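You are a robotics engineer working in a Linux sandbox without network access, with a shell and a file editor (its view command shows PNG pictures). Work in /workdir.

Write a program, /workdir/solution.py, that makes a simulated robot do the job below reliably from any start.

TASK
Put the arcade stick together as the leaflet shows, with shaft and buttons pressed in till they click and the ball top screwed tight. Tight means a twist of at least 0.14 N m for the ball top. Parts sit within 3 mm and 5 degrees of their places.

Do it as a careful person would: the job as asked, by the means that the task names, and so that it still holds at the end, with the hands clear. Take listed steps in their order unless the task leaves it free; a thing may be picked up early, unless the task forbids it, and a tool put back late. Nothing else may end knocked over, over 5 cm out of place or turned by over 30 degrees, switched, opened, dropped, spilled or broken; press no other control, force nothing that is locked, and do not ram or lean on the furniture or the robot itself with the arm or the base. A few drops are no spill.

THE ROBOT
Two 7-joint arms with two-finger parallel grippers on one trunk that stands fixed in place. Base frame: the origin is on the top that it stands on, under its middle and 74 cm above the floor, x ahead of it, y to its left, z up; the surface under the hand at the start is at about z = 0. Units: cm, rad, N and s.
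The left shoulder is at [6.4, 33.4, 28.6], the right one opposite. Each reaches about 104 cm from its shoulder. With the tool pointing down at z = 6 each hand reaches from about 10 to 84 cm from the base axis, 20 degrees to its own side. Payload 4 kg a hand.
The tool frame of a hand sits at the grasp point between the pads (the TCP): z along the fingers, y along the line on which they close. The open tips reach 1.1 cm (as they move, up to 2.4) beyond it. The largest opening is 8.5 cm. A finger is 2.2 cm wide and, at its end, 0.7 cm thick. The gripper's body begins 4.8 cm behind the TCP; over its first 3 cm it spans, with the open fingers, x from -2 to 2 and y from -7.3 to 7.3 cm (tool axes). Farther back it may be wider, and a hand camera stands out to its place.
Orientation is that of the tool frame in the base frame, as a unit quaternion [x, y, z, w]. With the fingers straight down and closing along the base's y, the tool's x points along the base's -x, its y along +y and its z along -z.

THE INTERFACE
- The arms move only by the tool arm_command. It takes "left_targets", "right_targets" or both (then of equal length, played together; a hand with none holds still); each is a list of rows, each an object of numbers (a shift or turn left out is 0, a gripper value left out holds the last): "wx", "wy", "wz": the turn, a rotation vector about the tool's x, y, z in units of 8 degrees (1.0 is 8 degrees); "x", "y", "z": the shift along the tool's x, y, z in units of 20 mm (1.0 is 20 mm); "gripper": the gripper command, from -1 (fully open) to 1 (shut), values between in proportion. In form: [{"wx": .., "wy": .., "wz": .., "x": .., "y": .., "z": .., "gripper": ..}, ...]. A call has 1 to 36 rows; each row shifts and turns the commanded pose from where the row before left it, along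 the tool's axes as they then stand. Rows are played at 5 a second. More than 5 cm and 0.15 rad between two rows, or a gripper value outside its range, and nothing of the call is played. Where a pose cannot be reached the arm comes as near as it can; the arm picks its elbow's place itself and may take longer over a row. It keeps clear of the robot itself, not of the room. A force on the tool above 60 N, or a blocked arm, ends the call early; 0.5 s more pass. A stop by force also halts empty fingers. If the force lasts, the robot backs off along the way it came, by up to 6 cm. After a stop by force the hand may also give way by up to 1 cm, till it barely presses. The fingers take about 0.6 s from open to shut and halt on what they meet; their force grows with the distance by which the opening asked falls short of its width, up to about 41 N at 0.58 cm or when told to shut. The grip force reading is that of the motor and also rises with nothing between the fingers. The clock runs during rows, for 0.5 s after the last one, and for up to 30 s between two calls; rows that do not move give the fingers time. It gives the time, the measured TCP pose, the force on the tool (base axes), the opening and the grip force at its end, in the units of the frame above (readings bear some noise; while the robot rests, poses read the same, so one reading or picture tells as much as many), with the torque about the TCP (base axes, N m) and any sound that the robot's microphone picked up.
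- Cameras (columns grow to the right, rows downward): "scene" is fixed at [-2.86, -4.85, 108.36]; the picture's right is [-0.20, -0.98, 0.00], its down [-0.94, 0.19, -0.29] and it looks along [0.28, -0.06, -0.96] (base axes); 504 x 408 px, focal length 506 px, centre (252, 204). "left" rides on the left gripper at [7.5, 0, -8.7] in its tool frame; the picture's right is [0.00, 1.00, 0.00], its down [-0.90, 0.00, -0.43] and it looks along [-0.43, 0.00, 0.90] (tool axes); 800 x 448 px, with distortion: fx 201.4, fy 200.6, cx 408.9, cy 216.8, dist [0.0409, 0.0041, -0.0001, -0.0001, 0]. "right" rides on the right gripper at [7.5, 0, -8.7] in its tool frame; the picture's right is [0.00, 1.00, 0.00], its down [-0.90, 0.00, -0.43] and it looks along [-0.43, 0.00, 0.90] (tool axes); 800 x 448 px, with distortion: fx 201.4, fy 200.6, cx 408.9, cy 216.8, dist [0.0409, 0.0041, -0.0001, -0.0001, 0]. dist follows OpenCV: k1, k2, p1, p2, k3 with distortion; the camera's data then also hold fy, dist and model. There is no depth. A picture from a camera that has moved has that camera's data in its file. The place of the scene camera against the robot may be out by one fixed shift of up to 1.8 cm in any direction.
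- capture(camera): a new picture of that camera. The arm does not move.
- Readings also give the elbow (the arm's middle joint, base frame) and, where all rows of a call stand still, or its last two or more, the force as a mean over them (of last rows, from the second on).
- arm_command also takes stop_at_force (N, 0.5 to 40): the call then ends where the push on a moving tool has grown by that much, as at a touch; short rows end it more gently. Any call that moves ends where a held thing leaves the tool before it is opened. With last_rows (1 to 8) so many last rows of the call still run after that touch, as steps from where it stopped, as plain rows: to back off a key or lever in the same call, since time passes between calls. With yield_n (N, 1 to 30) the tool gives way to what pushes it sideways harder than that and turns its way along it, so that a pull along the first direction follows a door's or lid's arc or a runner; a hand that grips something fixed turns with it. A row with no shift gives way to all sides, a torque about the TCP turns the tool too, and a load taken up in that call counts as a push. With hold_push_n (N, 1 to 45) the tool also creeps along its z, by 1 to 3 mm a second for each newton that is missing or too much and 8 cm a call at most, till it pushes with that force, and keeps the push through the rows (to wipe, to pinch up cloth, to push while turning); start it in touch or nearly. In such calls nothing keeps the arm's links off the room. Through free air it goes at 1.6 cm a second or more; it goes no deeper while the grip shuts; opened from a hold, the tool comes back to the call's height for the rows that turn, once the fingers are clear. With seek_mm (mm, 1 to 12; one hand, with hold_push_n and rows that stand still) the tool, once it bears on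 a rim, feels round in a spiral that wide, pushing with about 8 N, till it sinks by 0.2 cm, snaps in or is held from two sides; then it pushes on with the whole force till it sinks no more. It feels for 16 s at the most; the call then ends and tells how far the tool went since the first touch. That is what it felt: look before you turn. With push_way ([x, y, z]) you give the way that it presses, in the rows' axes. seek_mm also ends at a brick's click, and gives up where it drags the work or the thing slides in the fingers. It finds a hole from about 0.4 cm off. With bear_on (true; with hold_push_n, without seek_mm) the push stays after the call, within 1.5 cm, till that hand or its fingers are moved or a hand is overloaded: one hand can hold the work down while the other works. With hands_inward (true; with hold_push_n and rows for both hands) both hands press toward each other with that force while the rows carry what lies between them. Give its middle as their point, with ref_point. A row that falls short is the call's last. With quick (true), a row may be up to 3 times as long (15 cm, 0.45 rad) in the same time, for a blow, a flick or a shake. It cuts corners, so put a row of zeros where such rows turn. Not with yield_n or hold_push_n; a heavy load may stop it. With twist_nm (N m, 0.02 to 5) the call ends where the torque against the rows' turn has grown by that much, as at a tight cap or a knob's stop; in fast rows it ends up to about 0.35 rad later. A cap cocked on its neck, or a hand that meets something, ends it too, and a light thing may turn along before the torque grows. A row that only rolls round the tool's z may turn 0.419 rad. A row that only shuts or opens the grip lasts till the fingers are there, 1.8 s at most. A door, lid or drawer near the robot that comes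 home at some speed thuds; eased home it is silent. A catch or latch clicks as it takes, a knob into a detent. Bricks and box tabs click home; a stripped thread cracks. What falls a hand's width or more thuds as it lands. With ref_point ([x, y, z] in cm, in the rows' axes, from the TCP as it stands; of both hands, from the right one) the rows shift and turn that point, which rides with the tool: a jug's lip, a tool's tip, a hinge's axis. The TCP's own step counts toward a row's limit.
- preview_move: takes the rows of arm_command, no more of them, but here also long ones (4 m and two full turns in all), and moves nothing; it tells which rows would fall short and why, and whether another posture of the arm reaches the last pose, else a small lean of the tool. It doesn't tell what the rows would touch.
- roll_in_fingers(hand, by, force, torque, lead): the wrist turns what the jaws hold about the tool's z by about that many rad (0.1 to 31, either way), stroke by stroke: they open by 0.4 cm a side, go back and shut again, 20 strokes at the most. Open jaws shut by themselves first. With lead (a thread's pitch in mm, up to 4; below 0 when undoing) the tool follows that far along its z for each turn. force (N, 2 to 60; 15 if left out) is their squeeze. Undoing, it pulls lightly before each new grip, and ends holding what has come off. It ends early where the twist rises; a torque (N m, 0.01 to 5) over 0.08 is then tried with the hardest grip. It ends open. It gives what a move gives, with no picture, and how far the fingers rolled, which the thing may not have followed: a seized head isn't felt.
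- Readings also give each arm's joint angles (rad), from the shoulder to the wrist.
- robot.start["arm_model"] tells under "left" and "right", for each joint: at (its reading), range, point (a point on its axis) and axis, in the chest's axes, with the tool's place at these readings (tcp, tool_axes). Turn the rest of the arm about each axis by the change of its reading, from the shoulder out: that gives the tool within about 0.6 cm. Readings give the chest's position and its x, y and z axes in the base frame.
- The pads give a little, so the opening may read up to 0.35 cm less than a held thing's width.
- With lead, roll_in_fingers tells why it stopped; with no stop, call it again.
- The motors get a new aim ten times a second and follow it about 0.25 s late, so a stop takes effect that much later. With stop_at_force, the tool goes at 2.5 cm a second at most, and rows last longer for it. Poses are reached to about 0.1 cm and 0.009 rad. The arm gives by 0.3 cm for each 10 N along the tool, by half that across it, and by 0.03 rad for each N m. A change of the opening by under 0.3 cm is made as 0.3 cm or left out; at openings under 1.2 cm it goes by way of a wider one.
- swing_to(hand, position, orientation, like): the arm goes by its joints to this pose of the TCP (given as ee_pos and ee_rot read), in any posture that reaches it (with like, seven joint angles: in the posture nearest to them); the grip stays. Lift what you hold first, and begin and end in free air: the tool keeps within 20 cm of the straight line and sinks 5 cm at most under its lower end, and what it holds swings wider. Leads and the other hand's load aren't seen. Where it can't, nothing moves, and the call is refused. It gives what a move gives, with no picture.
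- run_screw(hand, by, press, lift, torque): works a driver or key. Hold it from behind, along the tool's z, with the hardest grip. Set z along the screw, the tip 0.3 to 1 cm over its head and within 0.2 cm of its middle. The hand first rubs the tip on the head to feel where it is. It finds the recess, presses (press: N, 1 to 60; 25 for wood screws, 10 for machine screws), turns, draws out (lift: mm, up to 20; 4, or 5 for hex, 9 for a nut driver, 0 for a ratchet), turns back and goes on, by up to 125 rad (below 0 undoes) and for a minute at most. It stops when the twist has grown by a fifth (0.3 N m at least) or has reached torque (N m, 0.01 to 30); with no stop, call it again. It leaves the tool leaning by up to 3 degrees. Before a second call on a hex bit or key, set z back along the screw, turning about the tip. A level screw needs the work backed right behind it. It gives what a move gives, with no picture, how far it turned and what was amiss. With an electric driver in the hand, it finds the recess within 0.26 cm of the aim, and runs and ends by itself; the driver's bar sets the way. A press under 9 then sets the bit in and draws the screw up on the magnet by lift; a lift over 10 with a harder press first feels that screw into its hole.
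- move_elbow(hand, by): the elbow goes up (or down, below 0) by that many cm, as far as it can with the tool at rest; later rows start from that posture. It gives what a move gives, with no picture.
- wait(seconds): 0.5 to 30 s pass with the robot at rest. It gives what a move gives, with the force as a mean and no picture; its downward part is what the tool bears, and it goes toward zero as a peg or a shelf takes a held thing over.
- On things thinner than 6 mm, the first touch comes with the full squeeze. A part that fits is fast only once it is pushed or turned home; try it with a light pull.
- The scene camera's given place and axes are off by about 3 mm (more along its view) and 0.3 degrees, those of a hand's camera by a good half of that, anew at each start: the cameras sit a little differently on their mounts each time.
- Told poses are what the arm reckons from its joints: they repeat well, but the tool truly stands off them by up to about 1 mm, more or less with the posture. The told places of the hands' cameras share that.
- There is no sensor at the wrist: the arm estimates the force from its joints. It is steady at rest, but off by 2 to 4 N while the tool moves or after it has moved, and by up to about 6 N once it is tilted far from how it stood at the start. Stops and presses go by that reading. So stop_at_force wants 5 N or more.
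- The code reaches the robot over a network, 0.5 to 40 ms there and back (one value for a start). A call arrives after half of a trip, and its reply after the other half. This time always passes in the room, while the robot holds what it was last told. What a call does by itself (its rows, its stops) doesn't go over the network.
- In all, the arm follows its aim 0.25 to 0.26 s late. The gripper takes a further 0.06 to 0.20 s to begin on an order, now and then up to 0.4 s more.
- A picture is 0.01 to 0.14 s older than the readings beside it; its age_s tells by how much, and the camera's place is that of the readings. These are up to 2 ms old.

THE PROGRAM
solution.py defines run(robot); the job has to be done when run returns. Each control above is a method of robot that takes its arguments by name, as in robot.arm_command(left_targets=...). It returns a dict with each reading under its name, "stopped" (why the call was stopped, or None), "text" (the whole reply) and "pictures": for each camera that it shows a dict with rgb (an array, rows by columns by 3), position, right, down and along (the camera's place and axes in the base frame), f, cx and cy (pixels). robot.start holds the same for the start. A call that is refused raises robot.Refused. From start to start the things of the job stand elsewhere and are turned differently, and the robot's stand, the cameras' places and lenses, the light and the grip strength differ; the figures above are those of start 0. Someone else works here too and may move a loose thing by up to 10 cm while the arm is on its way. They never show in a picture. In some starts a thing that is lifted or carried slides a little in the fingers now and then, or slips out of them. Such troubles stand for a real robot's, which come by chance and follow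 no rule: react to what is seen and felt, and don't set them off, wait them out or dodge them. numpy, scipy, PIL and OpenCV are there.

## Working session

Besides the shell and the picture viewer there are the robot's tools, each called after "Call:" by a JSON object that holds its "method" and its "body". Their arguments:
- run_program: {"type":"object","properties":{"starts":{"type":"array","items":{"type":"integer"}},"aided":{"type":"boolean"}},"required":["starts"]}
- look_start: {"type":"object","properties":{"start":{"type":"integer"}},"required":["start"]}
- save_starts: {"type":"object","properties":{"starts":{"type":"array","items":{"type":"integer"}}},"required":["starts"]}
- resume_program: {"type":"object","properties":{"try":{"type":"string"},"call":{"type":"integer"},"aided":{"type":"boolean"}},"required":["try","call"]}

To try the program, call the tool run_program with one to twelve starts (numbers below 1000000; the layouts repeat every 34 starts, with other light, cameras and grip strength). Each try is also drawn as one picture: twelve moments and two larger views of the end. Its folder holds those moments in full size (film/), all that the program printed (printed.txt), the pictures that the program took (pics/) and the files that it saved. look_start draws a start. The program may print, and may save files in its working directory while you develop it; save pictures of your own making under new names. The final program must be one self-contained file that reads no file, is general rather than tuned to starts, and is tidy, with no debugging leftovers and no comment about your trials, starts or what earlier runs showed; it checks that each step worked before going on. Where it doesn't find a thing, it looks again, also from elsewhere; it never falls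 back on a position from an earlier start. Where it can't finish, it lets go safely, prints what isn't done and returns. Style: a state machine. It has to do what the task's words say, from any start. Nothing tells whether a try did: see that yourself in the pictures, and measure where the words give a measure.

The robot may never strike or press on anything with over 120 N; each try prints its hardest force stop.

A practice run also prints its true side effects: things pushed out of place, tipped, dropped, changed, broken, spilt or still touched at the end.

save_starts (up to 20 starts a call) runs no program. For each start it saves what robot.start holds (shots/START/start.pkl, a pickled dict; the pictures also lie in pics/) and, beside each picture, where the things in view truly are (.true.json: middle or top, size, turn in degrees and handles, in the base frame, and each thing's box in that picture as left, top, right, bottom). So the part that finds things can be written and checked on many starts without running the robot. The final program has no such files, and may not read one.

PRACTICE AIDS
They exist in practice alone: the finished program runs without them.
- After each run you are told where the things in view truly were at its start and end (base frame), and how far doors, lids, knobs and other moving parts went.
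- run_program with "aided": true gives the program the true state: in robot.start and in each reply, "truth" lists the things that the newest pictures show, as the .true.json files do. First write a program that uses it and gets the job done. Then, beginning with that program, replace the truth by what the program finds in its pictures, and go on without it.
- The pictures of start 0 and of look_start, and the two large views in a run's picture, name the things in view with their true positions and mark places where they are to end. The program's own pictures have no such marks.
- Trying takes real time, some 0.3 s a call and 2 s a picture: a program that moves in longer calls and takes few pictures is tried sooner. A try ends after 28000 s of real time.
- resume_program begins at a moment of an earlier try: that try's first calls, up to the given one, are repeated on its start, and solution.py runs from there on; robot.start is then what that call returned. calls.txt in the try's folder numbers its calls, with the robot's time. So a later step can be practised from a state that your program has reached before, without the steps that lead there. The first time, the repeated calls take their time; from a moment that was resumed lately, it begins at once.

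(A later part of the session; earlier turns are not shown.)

```bash
cd /workdir && sed -n 1,520p solution.py
```

```text
"""Puts the arcade stick together as its leaflet shows.

The file runs from what is known to what is done: the job and its parts, the
hand cameras, finding things in pictures, planning grips and paths, driving an
arm, and last the state machine. Units are cm, rad and N, in the base frame.
"""
import re
from collections import Counter, namedtuple
from contextlib import suppress
from dataclasses import dataclass, replace
from enum import Enum, auto
from itertools import cycle, islice

import cv2
import numpy as np
from scipy.optimize import least_squares
from scipy.spatial.transform import Rotation

# ------------------------------------------------------------------ geometry

UP = np.array([0.0, 0.0, 1.0])
Pose = namedtuple("Pose", "p R")


def unit(v):
    return v / np.maximum(np.linalg.norm(v, axis=-1, keepdims=True), 1e-9)


def wrap(angle):
    return (angle + np.pi) % (2 * np.pi) - np.pi


def angle_between(a, b):
    return np.arccos(np.clip(np.sum(a * b, -1), -1, 1))


def turn(vector):
    return Rotation.from_rotvec(vector).as_matrix()


def turn_between(a, b):
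    return Rotation.from_matrix(a.R.T @ b.R).magnitude()


def axes_about(z, toward=(0.3, 0.5, 0.8)):
    """Right-handed axes with this z, and x as near to a direction as can be."""
    y = unit(np.cross(z, np.asarray(toward) + 1e-6))
    return np.c_[np.cross(y, z), y, z]


def tool_axes(yaw, pitch=0.0):
    """Fingers down and closing level; a positive pitch raises the camera."""
    c, s, cp, sp = np.broadcast_arrays(np.cos(yaw), np.sin(yaw), np.cos(pitch), np.sin(pitch))
    return np.stack([-c * cp, -s, -c * sp, -s * cp, c, -s * sp, sp, 0 * c, -cp], -1).reshape(*c.shape, 3, 3)


def yaw_pitch(R):
    return np.arctan2(-R[..., 0, 1], R[..., 1, 1]), np.arctan2(R[..., 2, 0], -R[..., 2, 2])


def raised(pose, height):
    return Pose(pose.p + height * UP, pose.R)


def carried(points, pose):
    """Where points of the tool frame are at a pose, or at each of a row of poses."""
    return points @ np.swapaxes(pose.R, -1, -2) + pose.p[..., None, :]


def grid(*axes):
    """All combinations of the given coordinates, one point to a row."""
    return np.stack(np.meshgrid(*axes, indexing="ij"), -1).reshape(-1, len(axes)).astype(float)


def span(low, high, step):
    return np.linspace(low, high, int(np.ceil(abs(high - low) / step - 1e-9)) + 1)


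def block(xs, ys, zs, step=1.5):
    """Points that fill a box."""
    return grid(span(*xs, step), span(*ys, step), span(*zs, step))


def circle(radius, count):
    a = np.arange(count) * 2 * np.pi / count
    return radius * np.c_[np.cos(a), np.sin(a), np.zeros(count)]


class Frame(namedtuple("Frame", "x y yaw")):
    """Where a flat-standing thing is: its own x runs right, its y to the back."""

    @property
    def R(self):
        c, s = np.cos(self.yaw), np.sin(self.yaw)
        return np.array([[c, -s, 0], [s, c, 0], [0, 0, 1]])

    def world(self, points):
        return np.asarray(points, float) @ self.R.T + (self.x, self.y, 0)

    def local(self, points):
        return (np.asarray(points, float) - (self.x, self.y, 0)) @ self.R


# ----------------------------------------------------- the job and its parts


@dataclass(frozen=True, eq=False, repr=False)
class Shape:
    """A round part, measured from the middle of its foot along its axis."""
    name: str
    profile: tuple      # outline from foot to top, as (radius, height)
    grip: float         # height at which the pads take it
    width: float        # its width there
    bite: float         # how far the tips reach past that height
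    slant: float        # most degrees between fingers and axis while it is put in
    bore: float = 0.0   # radius of the hole right through it
    floor: float = -99  # the tips have to stay above this height of the part
    play: float = 0.35  # how far the fingers' gap may differ from the width

    @property
    def height(self):
        return self.profile[-1][1]

    @property
    def radius(self):
        return max(r for r, _ in self.profile)


LARGE = Shape("large button", ((1.41, 0), (1.48, .14), (1.48, 2.02), (1.7, 2.02), (1.54, 2.31),
                               (1.12, 2.31), (1.12, 2.7), (0.98, 2.8)),
              grip=2.2, width=3.4, bite=1.15, slant=16)
SMALL = Shape("small button", ((1.11, 0), (1.18, .14), (1.18, 2.02), (1.4, 2.02), (1.24, 2.31),
                               (0.88, 2.31), (0.88, 2.7), (0.74, 2.8)),
              grip=2.2, width=2.8, bite=1.15, slant=16)
SHAFT = Shape("shaft", ((.33, 0), (.45, .2), (.45, 6.2), (.3, 6.2), (.3, 6.9)),
              grip=5.3, width=0.9, bite=1.1, slant=16)
IN_HOLDER = replace(SHAFT, profile=((.98, 0), (.98, 1.55), (.47, 1.55), *SHAFT.profile[2:]))
SLEEVE = Shape("sleeve", ((.645, 0), (.645, 3.8)),
               grip=3.0, width=1.4, bite=0.9, slant=16, bore=0.5)
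COLLAR = Shape("dust collar", ((1.89, 0), (1.89, .15), (1.11, .3), (1.11, 1.1)),
               grip=0.9, width=2.1, bite=0.45, slant=16, bore=0.8, floor=0.3)
BY_RIM = replace(COLLAR, grip=0.08, width=3.75, bite=0.55, slant=-99, floor=-99)
BALL = Shape("ball top", tuple((1.75 * np.sin(a), 1.65 - 1.75 * np.cos(a)) for a in np.linspace(0.34, np.pi, 12)),
             grip=1.65, width=3.5, bite=1.15, slant=1)
BALL_RIM = 1.71     # its gloss hides the last bit of its radius
PLAIN = ("black", "white")      # a spot of one of these may be a shade or glint of one that comes later

PANEL = 5.8                 # height of the case's panel
SUNK = (5.0, 4.3)           # how low a button may reach that lies askew in a hole
LEVER = (-9.2, -1.2)        # the shaft's socket on the panel
STUD = 10.55                # height of the top of the fitted shaft


@dataclass(frozen=True, eq=False)
class Step:
    """What goes where on the panel, and the heights of its foot on the way in."""
    shape: Shape
    colour: str
    place: tuple
    mouth: float = PANEL            # where it meets what it goes into or onto
    entry: float = PANEL - 0.6      # how far the hand leads it
    caught: float = PANEL - 0.35    # from where on it can no longer be stray
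    foot: float = 3.8               # where it ends


STEPS = (
    Step(SMALL, "white", (6.8, 6.8)), Step(SMALL, "black", (10.8, 6.8)),
    Step(LARGE, "red", (-1.2, -0.8)), Step(LARGE, "yellow", (2.9, 0.6)),
    Step(LARGE, "green", (7.0, 0.6)), Step(LARGE, "blue", (11.1, -0.1)),
    Step(LARGE, "green", (-1.2, -5.0)), Step(LARGE, "blue", (2.9, -3.6)),
    Step(LARGE, "red", (7.0, -3.6)), Step(LARGE, "yellow", (11.1, -4.3)),
    Step(SHAFT, "metal", LEVER, entry=4.4, caught=5.1, foot=3.65),
    Step(SLEEVE, "black", LEVER, mouth=STUD, entry=PANEL + 0.1, caught=7.0, foot=PANEL),
    Step(COLLAR, "black", LEVER, mouth=STUD, entry=PANEL + 0.1, caught=7.0, foot=PANEL),
    Step(BALL, "red", LEVER, mouth=STUD, entry=STUD - 0.45, caught=STUD + 0.25, foot=9.75))
HOLES = {step: 1.5 if step.shape is LARGE else 1.2 for step in STEPS if step.place != LEVER}

# The leaflet leans back on its stand. Its drawings, as (darkness, corners on the sheet).
LEAFLET_LEAN = np.radians(30)
LEAFLET_TOP = 26.5
LEAFLET_INK = (
    (1.0, ((4.9, 1.6), (15.1, 1.6), (15.1, 8.4), (4.9, 8.4))),
    (1.0, ((-15.4, 4.2), (-7.2, 1.7), (-5, 6.7), (-13.3, 9.2))),
    (1.0, ((-19.4, 21.3), (-12.6, 19.3), (-11, 23.3), (-17.7, 25.2))),
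    (0.5, ((0.8, 21.3), (7.4, 19.3), (9.1, 23.3), (2.5, 25.2))),
    (0.5, ((10.8, 21.3), (17.4, 19.3), (19.1, 23.3), (12.5, 25.2))),
    (0.4, ((-10, 19), (-3, 19), (-2.2, 22), (-10, 24.2))),
    (0.4, ((-17.5, 10), (-10, 10), (-10, 14), (-15.5, 15.4))),
    (0.4, ((-8.4, 10), (0, 10), (0, 14.5), (-5.6, 16))),
    (0.4, ((1.3, 10), (10, 10), (10, 15), (4.4, 16.6))),
    (0.4, ((12, 10), (20, 10), (20, 13.5), (14.3, 15))))

# The wooden board that holds the shaft, with its holder and pegs as (x, y, radius, top).
BOARD = (8.4, 5.45, 1.0)
HOLDER = (-5.6, 2.75, 0.95, 2.6)
PEGS = ((0.0, 2.75, 0.4, 2.1), (5.6, 2.0, 0.3, 1.7))


@dataclass(eq=False)
class Part:
    """A loose part. Until it has been seen from close by, its shape is a guess."""
    shape: Shape
    colour: str
    foot: np.ndarray
    axis: np.ndarray
    score: float = 0.0
    sure: bool = False

    @property
    def middle(self):
        return self.foot + self.axis * self.shape.height / 2

    @property
    def in_holder(self):
        return self.shape is SHAFT and self.axis[2] > 0.99 and abs(self.foot[2] - BOARD[2]) < 0.3

    @property
    def on_panel(self):
        return self.middle[2] > PANEL - 0.8

    @property
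    def pivot(self):
        return self.foot + self.axis * self.shape.grip

    def turned_to(self, axis):
        return replace(self, foot=self.pivot - axis * self.shape.grip, axis=axis)

    def reversed(self):
        return replace(self, foot=self.foot + self.axis * self.shape.height, axis=-self.axis)

    def lowered(self, by):
        return replace(self, foot=self.foot - by * self.axis)

    def rings(self):
        """Circles of points round the part, from its foot to its top."""
        return [self.foot + circle(r, 12) @ axes_about(self.axis).T + z * self.axis for r, z in self.shape.profile]

    def in_tool(self, pose):
        return replace(self, foot=(self.foot - pose.p) @ pose.R, axis=self.axis @ pose.R)

    def in_base(self, pose):
        return replace(self, foot=pose.p + pose.R @ self.foot, axis=pose.R @ self.axis)


def tip_reach(gap):
    """How far the fingertips reach past the TCP at an opening."""
    return 1.1 + 5.7 * (np.sqrt(1 - (gap / 11.4 - 0.105) ** 2) - 0.766)


def finger_blocks(gap):
    """The pads, and the links behind them, as convex sets of points in the tool frame."""
    tip, half = tip_reach(gap), gap / 2
    pad = np.r_[block((-1.1, 1.1), (half, half + 0.8), (tip - 1, tip), 1.1),
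                block((-1.1, 1.1), (half, half + 1.2), (tip - 3.8, tip - 2.4), 1.3)]
    link = np.r_[block((-1.4, 1.4), (half, half + 3), (tip - 5.3, tip - 4.3)),
                 block((-2, 2), (1.2, max(6.4, half + 3.1)), (-7.8, -5.4))]
    return [pad, pad * (1, -1, 1)], [link, link * (1, -1, 1)]


PALM = np.r_[block((-2, 2), (-3, 3), (-7, -5.4)), block((-3.8, 3.8), (-3.8, 3.8), (-10.5, -7), 1.9)]
HAND_BODY = np.r_[PALM, block((-5.6, 6.5), (-2, 2), (-12.2, -8.3), 2),
                  block((6.5, 10), (-1.5, 1.5), (-12, -8), 1.8),
                  block((3.5, 8.3), (-4.5, 4.5), (-17, -14), 2.3),
                  np.concatenate([circle(4.2, 12) + z * UP for z in span(-31, -9, 2.5)])]

# The robot's own fixtures on the table.
ARM_BASES = ((6.0, 33.0), (6.0, -33.0))
ARM_BASE_RADIUS = 4.8
MAST_FOOT = np.r_[circle(5.3, 16), circle(5.3, 16) + 4.6 * UP]
MAST_BRACKET = block((-12, 6), (-3.1, 3.1), (0, 11.2), 3)
MAST_AXIS = (0.65, -0.15)   # its x at z = 0, and how it leans
MAST_POLE = block((-9, 1.2), (-2.1, 2.1), (11, 45), 2)
FURNITURE = 25.0            # how high things beside the table are taken to stand


# ------------------------------------------------------------------ pictures


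class View:
    """One picture of a hand camera, and where that camera was."""

    def __init__(self, picture, tool, gap, mount):
        self.image = cv2.GaussianBlur(np.asarray(picture["rgb"], np.float32), (0, 0), 0.7)
        self.level = cv2.GaussianBlur(self.image.mean(2), (0, 0), 4) + 25
        self.focal = np.array([picture["f"], picture.get("fy", picture["f"])])
        self.centre = np.array([picture["cx"], picture["cy"]])
        self.dist = np.array(picture.get("dist", np.zeros(5)), float)
        self.told = Pose(np.array(picture["position"], float),
                         np.array([picture[k] for k in ("right", "down", "along")], float).T)
        self.tool = tool
        self.remount(mount)
        pads, links = finger_blocks(gap)
        self.clear = ~self.mask([carried(points, tool) for points in pads + links + [PALM]], 2)
        self.clear[[0, 1, -2, -1]] = self.clear[:, [0, 1, -2, -1]] = False

    def remount(self, mount):
        """Correct the told place of the camera by a small shift and turn."""
        self.eye = self.told.p + self.told.R @ mount[:3]
        self.axes = self.told.R @ turn(mount[3:])

    def project(self, points):
        q = (points - self.eye) @ self.axes
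        xy = q[..., :2] / np.maximum(q[..., 2:], 1e-3)
        r2 = np.minimum((xy * xy).sum(-1, keepdims=True), 9)
        return xy * (1 + r2 * (self.dist[0] + r2 * self.dist[1])) * self.focal + self.centre

    def ray(self, pixel):
        bent = xy = (np.asarray(pixel, float) - self.centre) / self.focal
        for _ in range(12):
            r2 = (xy * xy).sum(-1, keepdims=True)
            xy = bent / (1 + r2 * (self.dist[0] + r2 * self.dist[1]))
        return unit(xy @ self.axes[:, :2].T + self.axes[:, 2])

    def on_level(self, pixel, z):
        ray = self.ray(pixel)
        return self.eye + ray * (z - self.eye[2]) / np.minimum(ray[..., 2:], -1e-3)

    def scale(self, points):
        """Pixels to the cm at these points."""
        return self.focal[0] / np.maximum((points - self.eye) @ self.axes[:, 2], 1e-3)

    @staticmethod
    def sample(layer, pixels):
        """Values of a picture at pixels given as rows x columns x 2; 0 outside it."""
        where = np.clip(pixels, -1e4, 1e4).astype(np.float32)
        return cv2.remap(layer, where[..., 0], where[..., 1], cv2.INTER_LINEAR)

    def shows(self, pixels, clear=None):
        clear = self.clear if clear is None else clear
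        i = np.clip(np.rint(pixels), 0, np.array(clear.shape[::-1]) - 1).astype(int)
        return clear[i[..., 1], i[..., 0]]

    def mask(self, solids, grow):
        """The pixels that convex solids cover."""
        covered = np.zeros(self.image.shape[:2], np.uint8)
        for points in solids:
            q = (points - self.eye) @ self.axes
            ahead = points[q[:, 2] > 0.2 * np.linalg.norm(q, axis=1)]
            if len(ahead) > 2:
                cv2.fillConvexPoly(covered, cv2.convexHull(self.project(ahead).astype(np.int32)), 1)
        return cv2.dilate(covered, np.ones((2 * grow + 1, 2 * grow + 1), np.uint8)) > 0

    def normals(self, points, tangents):
        """Pixels of points on an edge, and the edge's normals in the picture."""
        pixels = self.project(points)
        along = unit(self.project(points + 0.01 * tangents) - pixels)
        return pixels, along[..., ::-1] * (1, -1)

    def edges(self, pixels, normals, reach, brightening=False):
        """Seek the nearest clear edge along each normal: its offset, and whether there is one."""
        t = np.arange(-reach - 1.5, reach + 1.6, 0.5)
        where = pixels[:, None] + t[:, None] * normals[:, None]
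        values = self.sample(self.image, where)
        if brightening:
            dark = values.min(2)
            slope = dark[:, 2:] - dark[:, :-2]
        else:
            slope = np.sqrt(((values[:, 2:] - values[:, :-2]) ** 2).mean(2))
        slope /= self.sample(self.level, pixels[:, None]) + 1e-3
        before, here, after = slope[:, :-2], slope[:, 1:-1], slope[:, 2:]
        t = t[2:-2]
        peak = (here >= before) & (here > after) & (here > 0.022) & self.shows(where[:, 2:-2])
        best = np.argmax(peak * np.sqrt(np.abs(here)) * np.exp(-0.5 * (t / reach) ** 2), 1)
        row = np.arange(len(pixels))
        a, b, c = before[row, best], here[row, best], after[row, best]
        offset = t[best] + 0.25 * np.clip((a - c) / np.minimum(a - 2 * b + c, -1e-6), -1, 1)
        return offset, peak[row, best] & self.shows(pixels)


# -------------------------------------------- finding case, leaflet and board

PLAN_ORIGIN = np.array([-25.0, -80.0])      # corner of the top-down maps
PLAN_SIZE = np.array([115.0, 160.0])


def plan_points(per_cm, z):
    """Base-frame points of a top-down map whose columns run along x and rows along y."""
    xs, ys = (PLAN_ORIGIN[k] + np.arange(PLAN_SIZE[k] * per_cm) / per_cm for k in (0, 1))
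    return np.dstack(np.meshgrid(xs, ys) + (np.full((len(ys), len(xs)), z),))


def best_match(plan, pattern, radius, per_cm, yaws):
    """Where a pattern, given as a function of its own x and y, fits a top-down map best."""
    steps = np.arange(-radius * per_cm, radius * per_cm + 1) / per_cm
    x, y = np.meshgrid(steps, steps)
    best = (-np.inf, None)
    for yaw in yaws:
        c, s = np.cos(yaw), np.sin(yaw)
        fit = cv2.filter2D(plan, -1, pattern(c * x + s * y, c * y - s * x).astype(np.float32),
                           borderType=cv2.BORDER_CONSTANT)
        _, top, _, at = cv2.minMaxLoc(fit)
        if top > best[0]:
            best = (top, Frame(*(PLAN_ORIGIN + np.array(at) / per_cm), yaw))
    return best


def contrast(inner, outer):
    return inner / inner.sum() - outer / outer.sum()


def panel_pattern(x, y):
    marks = (np.abs(y - 5.6) < 0.5) & (np.abs(x + 5.5) < 8.3)
    for step, radius in HOLES.items():
        marks |= np.hypot(x - step.place[0], y - step.place[1]) < radius
    return contrast((np.abs(x) < 14.2) & (np.abs(y) < 9.2) & ~marks, marks)


def panel_edges(fitted):
    """Points on the panel's sharp edges, tangents with the bright side to their right, and the ways they face."""
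    rings = [(step.place, radius, 0) for step, radius in HOLES.items() if step not in fitted]
    rings += [(step.place, step.shape.radius, 0.8) for step in fitted
              if step.shape is COLLAR or step in HOLES and step.colour not in ("white", "yellow")]
    if not any(step.shape is COLLAR for step in fitted):
        rings.append((LEVER, 1.2, 0))
    spokes = circle(1, 24)
    points = [np.array([*place, PANEL]) + radius * spokes for place, radius, _ in rings]
    bright, facing = [spokes] * len(rings), [unit(UP + flank * spokes) for _, _, flank in rings]
    along, across, stripe = span(-14, 14, 0.7), span(-9, 9, 0.7), span(-13.4, 2.2, 0.7)
    for xs, ys, side in ((along, [9.62], (0, -1)), (along, [-9.62], (0, 1)),
                         ([14.62], across, (-1, 0)), ([-14.62], across, (1, 0)),
                         (stripe, [6.0], (0, 1)), (stripe, [5.2], (0, -1))):
        points.append(grid(xs, ys, [PANEL]))
        bright.append(np.tile((*side, 0), (len(points[-1]), 1)))
        facing.append(np.tile(UP, (len(points[-1]), 1)))
    return np.concatenate(points), np.cross(np.concatenate(bright), UP), np.concatenate(facing)


def fit_case(views, case, fitted, reaches, mount=None, blinds=()):
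    """Lay the panel's edges onto the pictures. With a mount, refine that camera's mount too.

    Gives the case, the mount and the share of the edges in view that were met.
    """
    points, tangents, facing = panel_edges(fitted)
    clears = [view.clear & ~view.mask(blinds, 2) for view in views]
    x = np.r_[case, [] if mount is None else mount]
    spread = np.r_[0.2, 0.2, 0.2, 0.004, 0.004, 0.004]

    def errors(x):
        out = []
        for view, (chosen, pixels, normals) in zip(views, seen):
            if mount is not None:
                view.remount(x[3:])
            out.append(((view.project(Frame(*x[:3]).world(points[chosen])) - pixels) * normals).sum(1))
        return np.concatenate(out)

    def cost(x):
        prior = (x[:3] - case) / (1, 1, 0.1)
        return np.r_[errors(x) / 0.4, prior, [] if mount is None else x[3:] / spread]

    for reach in reaches:
        seen, expected, frame = [], 0, Frame(*x[:3])
        for view, clear in zip(views, clears):
            world = frame.world(points)
            pixels, normals = view.normals(world, tangents @ frame.R.T)
            steep = (unit(view.eye - world) @ frame.R * facing).sum(1) > 0.35
            inside = np.flatnonzero(view.shows(pixels, clear) & steep)
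            if len(inside):
                pixels, normals = pixels[inside], normals[inside]
                offset, found = view.edges(pixels, normals, reach, brightening=True)
                seen.append((inside[found], (pixels + offset[:, None] * normals)[found], normals[found]))
            else:
                seen.append((inside, pixels[:0], normals[:0]))
            expected += len(inside)
        if sum(len(s[0]) for s in seen) < 25:
            return case, mount, 0.0
        x = least_squares(cost, x, loss="cauchy", x_scale="jac", max_nfev=12).x
    met = np.count_nonzero(np.abs(errors(x)) < 1.0) / expected
    return Frame(*x[:3]), None if mount is None else x[3:], met


def find_case(views, fitted):
    """Seek the panel's pattern of holes in each picture till its edges bear a find out."""
    points = plan_points(2, PANEL)
    finds = []
    for view in views:
        pixels = view.project(points)
        shown = view.shows(pixels).astype(np.float32)
        plan = np.log(view.sample(view.image, pixels).min(2) + 25)
        around = cv2.blur(plan * shown, (25, 25)) / (cv2.blur(shown, (25, 25)) + 1e-3)
        plan = np.clip(plan - around, -0.5, 0.25) * shown
        finds.append((*best_match(plan, panel_pattern, 18, 2, np.radians(np.arange(0, 360, 5))), view))
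        if finds[-1][0] > 0.42:
            break
    for _, case, view in sorted(finds, key=lambda find: -find[0]):
        case, _, met = fit_case([view], case, fitted, (4, 3, 2))
        if met > 0.6:
            return case
    return None


def leaflet_face(u, w):
    return np.c_[u, w * np.sin(LEAFLET_LEAN), w * np.cos(LEAFLET_LEAN)]


def find_leaflet(views, case):
    """Seek the leaflet's drawings behind the case. Its frame is at the foot of its face."""
    spots = grid(span(-20, 20, 1.6), span(1, 26, 1.4))
    ink = np.zeros(len(spots))
    for darkness, corners in LEAFLET_INK:
        shape = np.array(corners, np.float32)
        ink[[cv2.pointPolygonTest(shape, tuple(s), False) > 0 for s in spots]] = darkness
    face = leaflet_face(*spots.T)
    layers = [np.log(cv2.GaussianBlur(view.image[..., 0], (0, 0), 2) + 25) for view in views]

    def agreement(frames):
        world = np.array([frame.world(face) for frame in frames])
        both = inks = greys = count = 0
        for view, layer in zip(views, layers):
            pixels = view.project(world)
            shown = view.shows(pixels)
            n = shown.sum(1, keepdims=True) + 1e-6
            a, b = shown * ink, shown * -view.sample(layer, pixels)
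            a, b = (shown * (v - v.sum(1, keepdims=True) / n) for v in (a, b))
            both, inks, greys = both + (a * b).sum(1), inks + (a * a).sum(1), greys + (b * b).sum(1)
            count = count + n[:, 0]
        return both / np.sqrt(inks * greys + 1e-6) * np.minimum(count / 300, 1)

    frames = [Frame(*case.world((u, v, 0))[:2], case.yaw + a)
              for u, v, a in grid(span(-20, 20, 2), span(10, 30, 1.7), span(-0.3, 0.3, 0.15))]
    for step in (1.0, 0.5, 0.25, 0.1):
```

Call:
{"method": "run_program", "body": {"starts": [136,137,138,139,140,141,142,143,144,145,146,147], "aided": false}}

```text
start 136: the program ran to its end; ended at 696 s after 380 calls; force stops 0; side effects: none; picture: runs/032_start136/film.png
truly, at the start (base frame, cm): shaft sleeve middle [48.8, -8.3, 1.9], turned -121.0 degrees; dust collar middle [20.0, 20.4, 0.6], turned 111.0 degrees; large arcade button middle [52.0, -43.0, 1.4], turned 36.0 degrees; large arcade button middle [15.6, -36.2, 1.4], turned 90.0 degrees; large arcade button middle [48.6, -31.8, 1.4], turned -52.0 degrees; large arcade button middle [36.2, -28.2, 1.4], turned -134.0 degrees; large arcade button middle [41.9, -44.7, 1.4], turned 118.0 degrees; large arcade button middle [18.6, -46.5, 1.4], turned 55.0 degrees; large arcade button middle [16.2, -3.3, 1.4], turned -51.0 degrees; large arcade button middle [28.7, -36.2, 1.4], turned -113.0 degrees; small arcade button middle [47.8, 24.6, 1.4], turned 87.0 degrees; small arcade button middle [47.5, 14.4, 1.4], turned -98.0 degrees; lever shaft middle [41.7, 29.6, 4.5], turned 91.0 degrees; ball top middle [30.7, 16.2, 1.7], turned -34.0 degrees; leaflet middle [62.5, -2.9, 13.3], turned -89.0 degrees; arcade stick case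 middle [33.5, -3.6, 2.9], turned -90.0 degrees
truly, at the end (base frame, cm): shaft sleeve middle [32.3, 5.6, 7.7], turned -123.0 degrees; dust collar middle [32.2, 5.6, 6.4], turned 95.0 degrees; large arcade button middle [32.7, -2.4, 5.2], turned 93.0 degrees; large arcade button middle [29.2, -14.7, 5.2], turned 135.0 degrees; large arcade button middle [28.5, -2.4, 5.2], turned -102.0 degrees; large arcade button middle [33.4, -14.7, 5.2], turned -104.0 degrees; large arcade button middle [34.1, -10.6, 5.2], turned 175.0 degrees; large arcade button middle [29.9, -6.5, 5.2], turned -108.0 degrees; large arcade button middle [29.9, -10.6, 5.2], turned -81.0 degrees; large arcade button middle [34.1, -6.5, 5.2], turned -33.0 degrees; small arcade button middle [40.3, -10.4, 5.2], turned 38.0 degrees; small arcade button middle [40.3, -14.4, 5.2], turned -74.0 degrees; lever shaft middle [32.3, 5.6, 7.1], turned -60.0 degrees; ball top middle [32.3, 5.6, 11.4], turned -154.0 degrees; peg board middle [38.7, 24.1, 1.3], turned -89.0 degrees
The arcade stick is put together.

start 137: the program ran to its end; ended at 793 s after 443 calls; force stops 0; side effects: none; picture: runs/032_start137/film.png
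truly, at the start (base frame, cm): shaft sleeve middle [46.4, 13.1, 1.9], turned 41.0 degrees; dust collar middle [50.1, 21.8, 0.6], turned 151.0 degrees; large arcade button middle [35.9, -45.4, 1.4], turned -162.0 degrees; large arcade button middle [25.3, -36.7, 1.4], turned -150.0 degrees; large arcade button middle [15.8, -37.6, 1.4], turned -116.0 degrees; large arcade button middle [44.2, -49.3, 1.4], turned 71.0 degrees; large arcade button middle [25.9, -48.3, 1.4], turned -24.0 degrees; large arcade button middle [52.9, -34.1, 1.4], turned 146.0 degrees; large arcade button middle [17.7, -14.1, 1.4], turned -68.0 degrees; large arcade button middle [46.5, -33.4, 1.4], turned 120.0 degrees; small arcade button middle [12.6, -2.5, 1.4], turned -134.0 degrees; small arcade button middle [25.7, 16.4, 1.4], turned 161.0 degrees; lever shaft middle [40.4, 22.5, 4.5], turned 84.0 degrees; ball top middle [32.5, 15.0, 2.7], turned -68.0 degrees; leaflet middle [62.9, -8.0, 13.3], turned -90.0 degrees; arcade stick case middle [33.5, -13.6, 2.9], turned -90.0 degrees
truly, at the end (base frame, cm): shaft sleeve middle [32.3, -4.4, 7.7], turned 10.0 degrees; dust collar middle [32.2, -4.4, 6.4], turned 124.0 degrees; large arcade button middle [29.9, -20.6, 5.2], turned -120.0 degrees; large arcade button middle [34.1, -16.5, 5.2], turned -56.0 degrees; large arcade button middle [28.5, -12.4, 5.2], turned -103.0 degrees; large arcade button middle [29.9, -16.5, 5.2], turned 122.0 degrees; large arcade button middle [34.1, -20.6, 5.2], turned 37.0 degrees; large arcade button middle [33.4, -24.7, 5.2], turned 163.0 degrees; large arcade button middle [32.7, -12.4, 5.2], turned -55.0 degrees; large arcade button middle [29.2, -24.7, 5.2], turned 140.0 degrees; small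 arcade button middle [40.3, -20.4, 5.2], turned -118.0 degrees; small arcade button middle [40.3, -24.4, 5.2], turned 98.0 degrees; ball top middle [32.3, -4.4, 11.4], turned -103.0 degrees; peg board middle [36.8, 17.3, 1.3], turned -96.0 degrees; arcade stick case middle [33.5, -13.6, 2.9], turned -90.0 degrees
The arcade stick is put together.

start 138: the program ran to its end; ended at 976 s after 576 calls; force stops 0; side effects: none; picture: runs/032_start138/film.png
truly, at the start (base frame, cm): shaft sleeve middle [44.5, 40.3, 1.9], turned 87.0 degrees; dust collar middle [35.6, 26.6, 1.6], turned 96.0 degrees; large arcade button middle [31.7, -21.9, 1.4], turned 174.0 degrees; large arcade button middle [12.3, 6.9, 1.4], turned -109.0 degrees; large arcade button middle [42.3, -19.0, 1.4], turned -51.0 degrees; large arcade button middle [13.8, -37.0, 1.4], turned -99.0 degrees; large arcade button middle [27.5, -42.2, 1.4], turned 57.0 degrees; large arcade button middle [42.0, -3.8, 1.4], turned 3.0 degrees; large arcade button middle [34.3, -42.4, 1.4], turned 159.0 degrees; large arcade button middle [25.2, -26.8, 1.4], turned -114.0 degrees; small arcade button middle [58.9, 29.5, 1.4], turned -42.0 degrees; small arcade button middle [4.4, 13.6, 1.4], turned -131.0 degrees; lever shaft middle [36.6, 34.8, 4.5], turned 99.0 degrees; ball top middle [10.7, 15.4, 1.7], turned -88.0 degrees; leaflet middle [56.9, 2.1, 13.3], turned -92.0 degrees; arcade stick case middle [28.5, 1.4, 2.9], turned -90.0 degrees
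truly, at the end (base frame, cm): shaft sleeve middle [27.3, 10.6, 7.7], turned 27.0 degrees; dust collar middle [27.3, 10.6, 6.4], turned 65.0 degrees; large arcade button middle [24.9, -5.6, 5.2], turned -159.0 degrees; large arcade button middle [29.1, -1.5, 5.2], turned 169.0 degrees; large arcade button middle [23.5, 2.6, 5.2], turned -63.0 degrees; large arcade button middle [24.9, -1.5, 5.2], turned -26.0 degrees; large arcade button middle [29.1, -5.6, 5.2], turned 178.0 degrees; large arcade button middle [28.4, -9.7, 5.2], turned -86.0 degrees; large arcade button middle [27.7, 2.6, 5.2], turned -127.0 degrees; large arcade button middle [24.2, -9.7, 5.2], turned -114.0 degrees; small arcade button middle [35.3, -5.4, 5.2], turned -78.0 degrees; small arcade button middle [35.3, -9.4, 5.2], turned 139.0 degrees; lever shaft middle [27.3, 10.6, 7.1], turned -27.0 degrees; ball top middle [27.3, 10.6, 11.4], turned 129.0 degrees; peg board middle [34.6, 28.9, 1.3], turned -81.0 degrees
The arcade stick is put together.

start 139: the program ran to its end; ended at 721 s after 408 calls; force stops 0; side effects: none; picture: runs/032_start139/film.png
truly, at the start (base frame, cm): shaft sleeve middle [46.9, 0.1, 1.9], turned 112.0 degrees; dust collar middle [55.3, 31.2, 0.6], turned -102.0 degrees; large arcade button middle [39.8, -20.2, 1.4], turned 125.0 degrees; large arcade button middle [36.5, -27.7, 1.4], turned -86.0 degrees; large arcade button middle [28.5, -25.5, 1.4], turned -85.0 degrees; large arcade button middle [15.4, -30.0, 1.4], turned 84.0 degrees; large arcade button middle [43.8, -39.1, 1.4], turned 138.0 degrees; large arcade button middle [26.6, -14.4, 1.4], turned 50.0 degrees; large arcade button middle [44.6, -26.4, 1.4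], turned -175.0 degrees; large arcade button middle [45.5, -13.9, 1.4], turned 84.0 degrees; small arcade button middle [47.5, 39.0, 1.4], turned -21.0 degrees; small arcade button middle [11.2, 18.3, 1.4], turned 129.0 degrees; lever shaft middle [39.5, 42.7, 4.5], turned 70.0 degrees; ball top middle [38.4, 25.1, 1.7], turned 168.0 degrees; leaflet middle [60.8, 5.2, 13.3], turned -91.0 degrees; arcade stick case middle [33.5, 6.4, 2.9], turned -90.0 degrees
truly, at the end (base frame, cm): shaft sleeve middle [32.3, 15.6, 7.7], turned 147.0 degrees; dust collar middle [32.3, 15.6, 6.4], turned -133.0 degrees; large arcade button middle [29.9, -0.6, 5.2], turned 157.0 degrees; large arcade button middle [34.1, 3.5, 5.2], turned -48.0 degrees; large arcade button middle [28.5, 7.6, 5.2], turned 18.0 degrees; large arcade button middle [29.9, 3.5, 5.2], turned 160.0 degrees; large arcade button middle [34.1, -0.6, 5.2], turned 169.0 degrees; large arcade button middle [33.4, -4.7, 5.2], turned 65.0 degrees; large arcade button middle [32.7, 7.6, 5.2], turned -131.0 degrees; large arcade button middle [29.2, -4.7, 5.2], turned 109.0 degrees; small arcade button middle [40.3, -0.4, 5.2], turned -66.0 degrees; small arcade button middle [40.3, -4.4, 5.2], turned 51.0 degrees; ball top middle [32.3, 15.6, 11.4], turned 44.0 degrees; peg board middle [34.8, 38.6, 1.3], turned -110.0 degrees
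The arcade stick is put together.

start 140: the program ran to its end; ended at 773 s after 437 calls; force stops 0; side effects: none; picture: runs/032_start140/film.png
truly, at the start (base frame, cm): shaft sleeve middle [20.0, 20.9, 1.9], turned -68.0 degrees; dust collar middle [46.5, 27.9, 0.6], turned 170.0 degrees; large arcade button middle [3.8, -21.0, 1.4], turned 179.0 degrees; large arcade button middle [44.6, -27.5, 1.4], turned 170.0 degrees; large arcade button middle [43.7, -10.1, 1.4], turned -23.0 degrees; large arcade button middle [33.1, -28.0, 1.4], turned -117.0 degrees; large arcade button middle [40.2, -36.4, 1.4], turned 84.0 degrees; large arcade button middle [35.5, -19.8, 1.4], turned -128.0 degrees; large arcade button middle [7.5, -14.4, 1.4], turned 55.0 degrees; large arcade button middle [16.6, -27.3, 1.4], turned -146.0 degrees; small arcade button middle [18.2, 41.4, 1.4], turned -120.0 degrees; small arcade button middle [14.8, 1.3, 1.4], turned -22.0 degrees; lever shaft middle [35.1, 39.5, 4.5], turned 95.0 degrees; ball top middle [4.7, 10.3, 1.7], turned -150.0 degrees; leaflet middle [57.4, 1.4, 13.3], turned -90.0 degrees; arcade stick case middle [28.5, 1.4, 2.9], turned -90.0 degrees
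truly, at the end (base frame, cm): shaft sleeve middle [27.3, 10.6, 7.7], turned -85.0 degrees; dust collar middle [27.4, 10.6, 6.4], turned 123.0 degrees; large arcade button middle [24.9, -5.6, 5.2], turned 134.0 degrees; large arcade button middle [29.1, -1.5, 5.2], turned 175.0 degrees; large arcade button middle [23.5, 2.6, 5.2], turned 2.0 degrees; large arcade button middle [28.4, -9.7, 5.2], turned -90.0 degrees; large arcade button middle [29.1, -5.6, 5.2], turned 115.0 degrees; large arcade button middle [24.9, -1.5, 5.2], turned -101.0 degrees; large arcade button middle [27.7, 2.6, 5.2], turned 82.0 degrees; large arcade button middle [24.2, -9.7, 5.2], turned -130.0 degrees; small arcade button middle [35.3, -5.4, 5.2], turned 170.0 degrees; small arcade button middle [35.3, -9.4, 5.2], turned -97.0 degrees; lever shaft middle [27.3, 10.6, 7.1], turned -84.0 degrees; ball top middle [27.3, 10.6, 11.4], turned 63.0 degrees; peg board middle [32.6, 33.8, 1.3], turned -85.0 degrees
The arcade stick is put together.

start 141: the program ran to its end; ended at 746 s after 426 calls; force stops 0; side effects: none; picture: runs/032_start141/film.png
truly, at the start (base frame, cm): shaft sleeve middle [20.4, 37.4, 1.9], turned 68.0 degrees; dust collar middle [61.0, 32.2, 0.6], turned -11.0 degrees; large arcade button middle [42.8, -13.3, 1.4], turned -93.0 degrees; large arcade button middle [48.5, -9.0, 1.4], turned -59.0 degrees; large arcade button middle [14.8, -8.0, 1.4], turned 96.0 degrees; large arcade button middle [39.5, -40.3, 1.4], turned 60.0 degrees; large arcade button middle [34.3, -14.1, 1.4], turned 169.0 degrees; large arcade button middle [21.7, -36.6, 1.4], turned -98.0 degrees; large arcade button middle [42.8, -22.0, 1.4], turned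 106.0 degrees; large arcade button middle [14.3, -22.2, 1.4], turned 36.0 degrees; small arcade button middle [27.4, 39.0, 1.4], turned -35.0 degrees; small arcade button middle [29.7, 26.1, 1.4], turned 159.0 degrees; lever shaft middle [43.4, 42.1, 4.5], turned 91.0 degrees; ball top middle [28.2, 32.7, 1.7], turned 151.0 degrees; leaflet middle [62.7, 6.5, 13.3], turned -89.0 degrees; peg board middle [40.5, 36.6, 1.3], turned -89.0 degrees
truly, at the end (base frame, cm): shaft sleeve middle [32.3, 15.6, 7.7], turned 26.0 degrees; dust collar middle [32.4, 15.6, 6.4], turned -41.0 degrees; large arcade button middle [32.7, 7.6, 5.2], turned -64.0 degrees; large arcade button middle [29.2, -4.7, 5.2], turned -48.0 degrees; large arcade button middle [34.1, -0.6, 5.2], turned 123.0 degrees; large arcade button middle [29.9, 3.5, 5.2], turned 95.0 degrees; large arcade button middle [28.5, 7.6, 5.2], turned 111.0 degrees; large arcade button middle [33.4, -4.7, 5.2], turned -3.0 degrees; large arcade button middle [29.9, -0.6, 5.2], turned 125.0 degrees; large arcade button middle [34.1, 3.5, 5.2], turned 156.0 degrees; small arcade button middle [40.3, -0.4, 5.2], turned -93.0 degrees; small arcade button middle [40.3, -4.4, 5.2], turned 146.0 degrees; ball top middle [32.3, 15.6, 11.4], turned -6.0 degrees; peg board middle [40.6, 36.5, 1.3], turned -89.0 degrees
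The arcade stick is put together.

start 142: the program ran to its end; ended at 700 s after 380 calls; force stops 0; side effects: none; picture: runs/032_start142/film.png
truly, at the start (base frame, cm): shaft sleeve middle [48.0, 20.2, 1.9], turned 70.0 degrees; dust collar middle [39.1, 10.7, 0.6], turned 87.0 degrees; large arcade button middle [58.7, -46.4, 1.4], turned -119.0 degrees; large arcade button middle [43.8, -34.6, 1.4], turned -135.0 degrees; large arcade button middle [11.1, -21.1, 1.4], turned 151.0 degrees; large arcade button middle [50.2, -47.8, 1.4], turned -60.0 degrees; large arcade button middle [37.8, -52.4, 1.4], turned -127.0 degrees; large arcade button middle [36.5, -31.2, 1.4], turned 119.0 degrees; large arcade button middle [17.1, -30.7, 1.4], turned 78.0 degrees; large arcade button middle [23.5, -30.8, 1.4], turned -35.0 degrees; small arcade button middle [16.8, -15.0, 1.4], turned 22.0 degrees; small arcade button middle [18.5, 15.8, 1.4], turned -69.0 degrees; lever shaft middle [40.7, 28.9, 4.5], turned 88.0 degrees; ball top middle [10.7, 0.6, 1.7], turned -121.0 degrees; leaflet middle [60.6, -15.4, 13.3], turned -89.0 degrees; arcade stick case middle [33.5, -8.6, 2.9], turned -90.0 degrees
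truly, at the end (base frame, cm): shaft sleeve middle [32.3, 0.6, 7.7], turned 40.0 degrees; dust collar middle [32.3, 0.7, 6.4], turned 73.0 degrees; large arcade button middle [29.9, -15.6, 5.2], turned -73.0 degrees; large arcade button middle [29.2, -19.7, 5.2], turned -101.0 degrees; large arcade button middle [34.1, -15.6, 5.2], turned -179.0 degrees; large arcade button middle [29.9, -11.5, 5.2], turned 27.0 degrees; large arcade button middle [28.5, -7.4, 5.2], turned 10.0 degrees; large arcade button middle [33.4, -19.7, 5.2], turned 100.0 degrees; large arcade button middle [32.7, -7.4, 5.2], turned 102.0 degrees; large arcade button middle [34.1, -11.5, 5.2], turned 32.0 degrees; small arcade button middle [40.3, -15.4, 5.2], turned 57.0 degrees; small arcade button middle [40.3, -19.4, 5.2], turned -146.0 degrees; ball top middle [32.3, 0.6, 11.4], turned 120.0 degrees; leaflet middle [60.6, -15.4, 13.3], turned -89.0 degrees; peg board middle [37.4, 23.5, 1.3], turned -92.0 degrees
The arcade stick is put together.

start 143: the program ran to its end; ended at 865 s after 475 calls; force stops 0; side effects: none; picture: runs/032_start143/film.png
truly, at the start (base frame, cm): shaft sleeve middle [2.5, 8.0, 2.9], turned -55.0 degrees; dust collar middle [-5.8, 18.5, 1.6], turned -99.0 degrees; large arcade button middle [12.7, -24.8, 1.4], turned -57.0 degrees; large arcade button middle [27.8, -39.1, 1.4], turned -138.0 degrees; large arcade button middle [50.3, -33.1, 1.4], turned -26.0 degrees; large arcade button middle [37.2, -26.6, 1.4], turned -105.0 degrees; large arcade button middle [47.1, -13.8, 1.4], turned 74.0 degrees; large arcade button middle [51.4, -22.9, 1.4], turned -40.0 degrees; large arcade button middle [38.7, -48.6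, 1.4], turned 27.0 degrees; large arcade button middle [43.0, -18.7, 1.4], turned -55.0 degrees; small arcade button middle [10.9, -13.2, 1.4], turned -99.0 degrees; small arcade button middle [19.8, 19.7, 1.4], turned -171.0 degrees; lever shaft middle [0.9, 21.8, 4.5], turned 133.0 degrees; ball top middle [5.7, 14.5, 2.7], turned 53.0 degrees; leaflet middle [50.2, 6.1, 13.3], turned -45.0 degrees; arcade stick case middle [26.2, -7.1, 2.9], turned -45.0 degrees
truly, at the end (base frame, cm): shaft sleeve middle [18.9, -1.5, 7.7], turned -100.0 degrees; dust collar middle [19.0, -1.4, 6.4], turned -136.0 degrees; large arcade button middle [24.8, -6.9, 5.2], turned -71.0 degrees; large arcade button middle [28.7, -8.8, 5.2], turned -12.0 degrees; large arcade button middle [31.6, -11.7, 5.2], turned 18.0 degrees; large arcade button middle [34.0, -15.1, 5.2], turned -95.0 degrees; large arcade button middle [21.9, -9.8, 5.2], turned 4.0 degrees; large arcade button middle [25.7, -11.7, 5.2], turned -12.0 degrees; large arcade button middle [28.6, -14.6, 5.2], turned 161.0 degrees; large arcade button middle [31.1, -18.0, 5.2], turned -57.0 degrees; small arcade button middle [35.9, -7.1, 5.2], turned -63.0 degrees; small arcade button middle [38.7, -10.0, 5.2], turned 170.0 degrees; lever shaft middle [18.9, -1.5, 7.1], turned 85.0 degrees; ball top middle [18.9, -1.5, 11.4], turned 24.0 degrees; leaflet middle [50.2, 6.1, 13.3], turned -45.0 degrees
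The arcade stick is put together.

start 144: the program ran to its end; ended at 794 s after 465 calls; force stops 0; side effects: none; picture: runs/032_start144/film.png
truly, at the start (base frame, cm): shaft sleeve middle [17.0, 13.9, 1.9], turned 101.0 degrees; dust collar middle [17.7, 40.2, 0.6], turned -52.0 degrees; large arcade button middle [27.8, -38.2, 1.4], turned 36.0 degrees; large arcade button middle [57.7, -24.6, 1.4], turned 64.0 degrees; large arcade button middle [43.6, -21.6, 1.4], turned 98.0 degrees; large arcade button middle [25.5, -15.7, 1.4], turned -121.0 degrees; large arcade button middle [16.8, -6.4, 1.4], turned -177.0 degrees; large arcade button middle [37.6, -13.1, 1.4], turned 40.0 degrees; large arcade button middle [27.0, -26.5, 1.4], turned -3.0 degrees; large arcade button middle [40.6, -28.4, 1.4], turned 5.0 degrees; small arcade button middle [25.4, 45.3, 1.4], turned -50.0 degrees; small arcade button middle [26.5, 38.4, 1.4], turned -102.0 degrees; lever shaft middle [45.3, 38.1, 4.5], turned 89.0 degrees; ball top middle [28.5, 27.4, 1.7], turned 9.0 degrees; leaflet middle [61.4, 7.5, 13.3], turned -92.0 degrees; arcade stick case middle [33.5, 6.4, 2.9], turned -90.0 degrees
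truly, at the end (base frame, cm): shaft sleeve middle [32.3, 15.6, 7.7], turned 87.0 degrees; dust collar middle [32.3, 15.5, 6.4], turned -114.0 degrees; large arcade button middle [32.7, 7.6, 5.2], turned 112.0 degrees; large arcade button middle [34.1, 3.5, 5.2], turned 139.0 degrees; large arcade button middle [28.5, 7.6, 5.2], turned -156.0 degrees; large arcade button middle [33.4, -4.7, 5.2], turned -106.0 degrees; large arcade button middle [34.1, -0.6, 5.2], turned -102.0 degrees; large arcade button middle [29.9, 3.5, 5.2], turned 38.0 degrees; large arcade button middle [29.9, -0.6, 5.2], turned 10.0 degrees; large arcade button middle [29.2, -4.7, 5.2], turned 57.0 degrees; small arcade button middle [40.3, -0.4, 5.2], turned -124.0 degrees; small arcade button middle [40.3, -4.4, 5.2], turned -161.0 degrees; lever shaft middle [32.3, 15.6, 7.1], turned -50.0 degrees; ball top middle [32.3, 15.6, 11.4], turned -100.0 degrees; peg board middle [42.3, 32.6, 1.3], turned -91.0 degrees
The arcade stick is put together.

start 145: the program ran to its end; ended at 719 s after 388 calls; force stops 0; side effects: none; picture: runs/032_start145/film.png
truly, at the start (base frame, cm): shaft sleeve middle [47.3, 10.1, 1.9], turned 44.0 degrees; dust collar middle [25.8, 35.8, 0.6], turned -35.0 degrees; large arcade button middle [9.0, -16.4, 1.4], turned 177.0 degrees; large arcade button middle [24.5, -32.8, 1.4], turned -119.0 degrees; large arcade button middle [23.7, -17.7, 1.4], turned -175.0 degrees; large arcade button middle [44.4, -27.7, 1.4], turned -90.0 degrees; large arcade button middle [48.8, 5.2, 1.4], turned -157.0 degrees; large arcade button middle [38.3, -15.7, 1.4], turned 131.0 degrees; large arcade button middle [18.1, 14.8, 1.4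], turned 20.0 degrees; large arcade button middle [47.8, -13.3, 1.4], turned 29.0 degrees; small arcade button middle [47.9, 22.6, 1.4], turned 144.0 degrees; small arcade button middle [54.3, 32.8, 1.4], turned 132.0 degrees; lever shaft middle [39.2, 44.5, 4.5], turned 94.0 degrees; ball top middle [27.7, 25.8, 1.7], turned -11.0 degrees; leaflet middle [62.4, 6.4, 13.3], turned -90.0 degrees; arcade stick case middle [33.5, 6.4, 2.9], turned -90.0 degrees
truly, at the end (base frame, cm): shaft sleeve middle [32.3, 15.6, 7.7], turned 41.0 degrees; dust collar middle [32.3, 15.6, 6.4], turned -79.0 degrees; large arcade button middle [29.9, -0.6, 5.2], turned -154.0 degrees; large arcade button middle [34.1, 3.5, 5.2], turned -43.0 degrees; large arcade button middle [34.1, -0.6, 5.2], turned -103.0 degrees; large arcade button middle [33.4, -4.7, 5.2], turned -101.0 degrees; large arcade button middle [28.5, 7.6, 5.2], turned -146.0 degrees; large arcade button middle [29.9, 3.5, 5.2], turned 162.0 degrees; large arcade button middle [32.7, 7.6, 5.2], turned 7.0 degrees; large arcade button middle [29.2, -4.7, 5.2], turned 12.0 degrees; small arcade button middle [40.3, -0.4, 5.2], turned 160.0 degrees; small arcade button middle [40.3, -4.4, 5.2], turned 118.0 degrees; lever shaft middle [32.3, 15.6, 7.1], turned -26.0 degrees; ball top middle [32.3, 15.6, 11.4], turned -102.0 degrees; peg board middle [36.7, 38.8, 1.3], turned -85.0 degrees
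The arcade stick is put together.

start 146: the program ran to its end; ended at 727 s after 392 calls; force stops 0; side effects: none; picture: runs/032_start146/film.png
truly, at the start (base frame, cm): shaft sleeve middle [27.1, 18.0, 1.9], turned 112.0 degrees; dust collar middle [20.7, 17.7, 0.6], turned 94.0 degrees; large arcade button middle [47.4, -34.8, 1.4], turned 63.0 degrees; large arcade button middle [15.1, -20.2, 1.4], turned 122.0 degrees; large arcade button middle [17.4, -52.1, 1.4], turned 156.0 degrees; large arcade button middle [56.8, -40.9, 1.4], turned -106.0 degrees; large arcade button middle [34.9, -52.1, 1.4], turned -138.0 degrees; large arcade button middle [47.3, -45.9, 1.4], turned -105.0 degrees; large arcade button middle [12.7, -40.1, 1.4], turned -7.0 degrees; large arcade button middle [23.6, -37.3, 1.4], turned 95.0 degrees; small arcade button middle [24.0, 8.1, 1.4], turned 143.0 degrees; small arcade button middle [51.5, 21.6, 1.4], turned 161.0 degrees; lever shaft middle [40.9, 23.5, 4.5], turned 83.0 degrees; ball top middle [35.7, 5.0, 1.7], turned -180.0 degrees; leaflet middle [62.7, -11.4, 13.3], turned -90.0 degrees; arcade stick case middle [33.5, -13.6, 2.9], turned -90.0 degrees
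truly, at the end (base frame, cm): shaft sleeve middle [32.3, -4.4, 7.7], turned 97.0 degrees; dust collar middle [32.3, -4.4, 6.4], turned 64.0 degrees; large arcade button middle [29.9, -20.6, 5.2], turned 95.0 degrees; large arcade button middle [29.2, -24.7, 5.2], turned 140.0 degrees; large arcade button middle [34.1, -20.6, 5.2], turned -128.0 degrees; large arcade button middle [29.9, -16.5, 5.2], turned -61.0 degrees; large arcade button middle [28.5, -12.4, 5.2], turned -144.0 degrees; large arcade button middle [33.4, -24.7, 5.2], turned -60.0 degrees; large arcade button middle [32.7, -12.4, 5.2], turned 68.0 degrees; large arcade button middle [34.1, -16.5, 5.2], turned -173.0 degrees; small arcade button middle [40.3, -20.4, 5.2], turned 102.0 degrees; small arcade button middle [40.3, -24.4, 5.2], turned 147.0 degrees; lever shaft middle [32.3, -4.4, 7.1], turned -94.0 degrees; ball top middle [32.3, -4.4, 11.4], turned 47.0 degrees; peg board middle [37.2, 18.4, 1.3], turned -96.0 degrees; leaflet middle [62.7, -11.4, 13.3], turned -90.0 degrees
The arcade stick is put together.

start 147: the program ran to its end; ended at 730 s after 414 calls; force stops 0; side effects: none; picture: runs/032_start147/film.png
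truly, at the start (base frame, cm): shaft sleeve middle [33.4, 37.0, 1.9], turned -65.0 degrees; dust collar middle [46.7, 40.7, 0.6], turned 91.0 degrees; large arcade button middle [20.2, -33.1, 1.4], turned 167.0 degrees; large arcade button middle [36.3, -36.5, 1.4], turned 92.0 degrees; large arcade button middle [41.8, -24.7, 1.4], turned 164.0 degrees; large arcade button middle [33.4, -25.5, 1.4], turned 30.0 degrees; large arcade button middle [47.8, -7.2, 1.4], turned 102.0 degrees; large arcade button middle [14.1, 2.4, 1.4], turned 7.0 degrees; large arcade button middle [48.6, -21.6, 1.4], turned 59.0 degrees; large arcade button middle [49.1, -32.8, 1.4], turned 111.0 degrees; small arcade button middle [11.1, 18.1, 1.4], turned -136.0 degrees; small arcade button middle [21.5, 39.0, 1.4], turned -156.0 degrees; lever shaft middle [39.1, 28.5, 4.5], turned 94.0 degrees; ball top middle [48.1, 20.7, 1.7], turned -145.0 degrees; leaflet middle [62.9, -3.9, 13.3], turned -90.0 degrees; arcade stick case middle [33.5, -3.6, 2.9], turned -90.0 degrees
truly, at the end (base frame, cm): shaft sleeve middle [32.3, 5.6, 7.7], turned -119.0 degrees; dust collar middle [32.3, 5.7, 6.4], turned 31.0 degrees; large arcade button middle [29.9, -10.6, 5.2], turned -141.0 degrees; large arcade button middle [34.1, -6.5, 5.2], turned 86.0 degrees; large arcade button middle [34.1, -10.6, 5.2], turned -175.0 degrees; large arcade button middle [29.9, -6.5, 5.2], turned 48.0 degrees; large arcade button middle [28.5, -2.4, 5.2], turned 86.0 degrees; large arcade button middle [33.4, -14.7, 5.2], turned -32.0 degrees; large arcade button middle [32.7, -2.4, 5.2], turned 88.0 degrees; large arcade button middle [29.2, -14.7, 5.2], turned 155.0 degrees; small arcade button middle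 [40.3, -10.4, 5.2], turned 178.0 degrees; small arcade button middle [40.3, -14.4, 5.2], turned 40.0 degrees; ball top middle [32.3, 5.6, 11.4], turned 131.0 degrees; peg board middle [36.5, 22.8, 1.3], turned -86.0 degrees
The arcade stick is put together.
```

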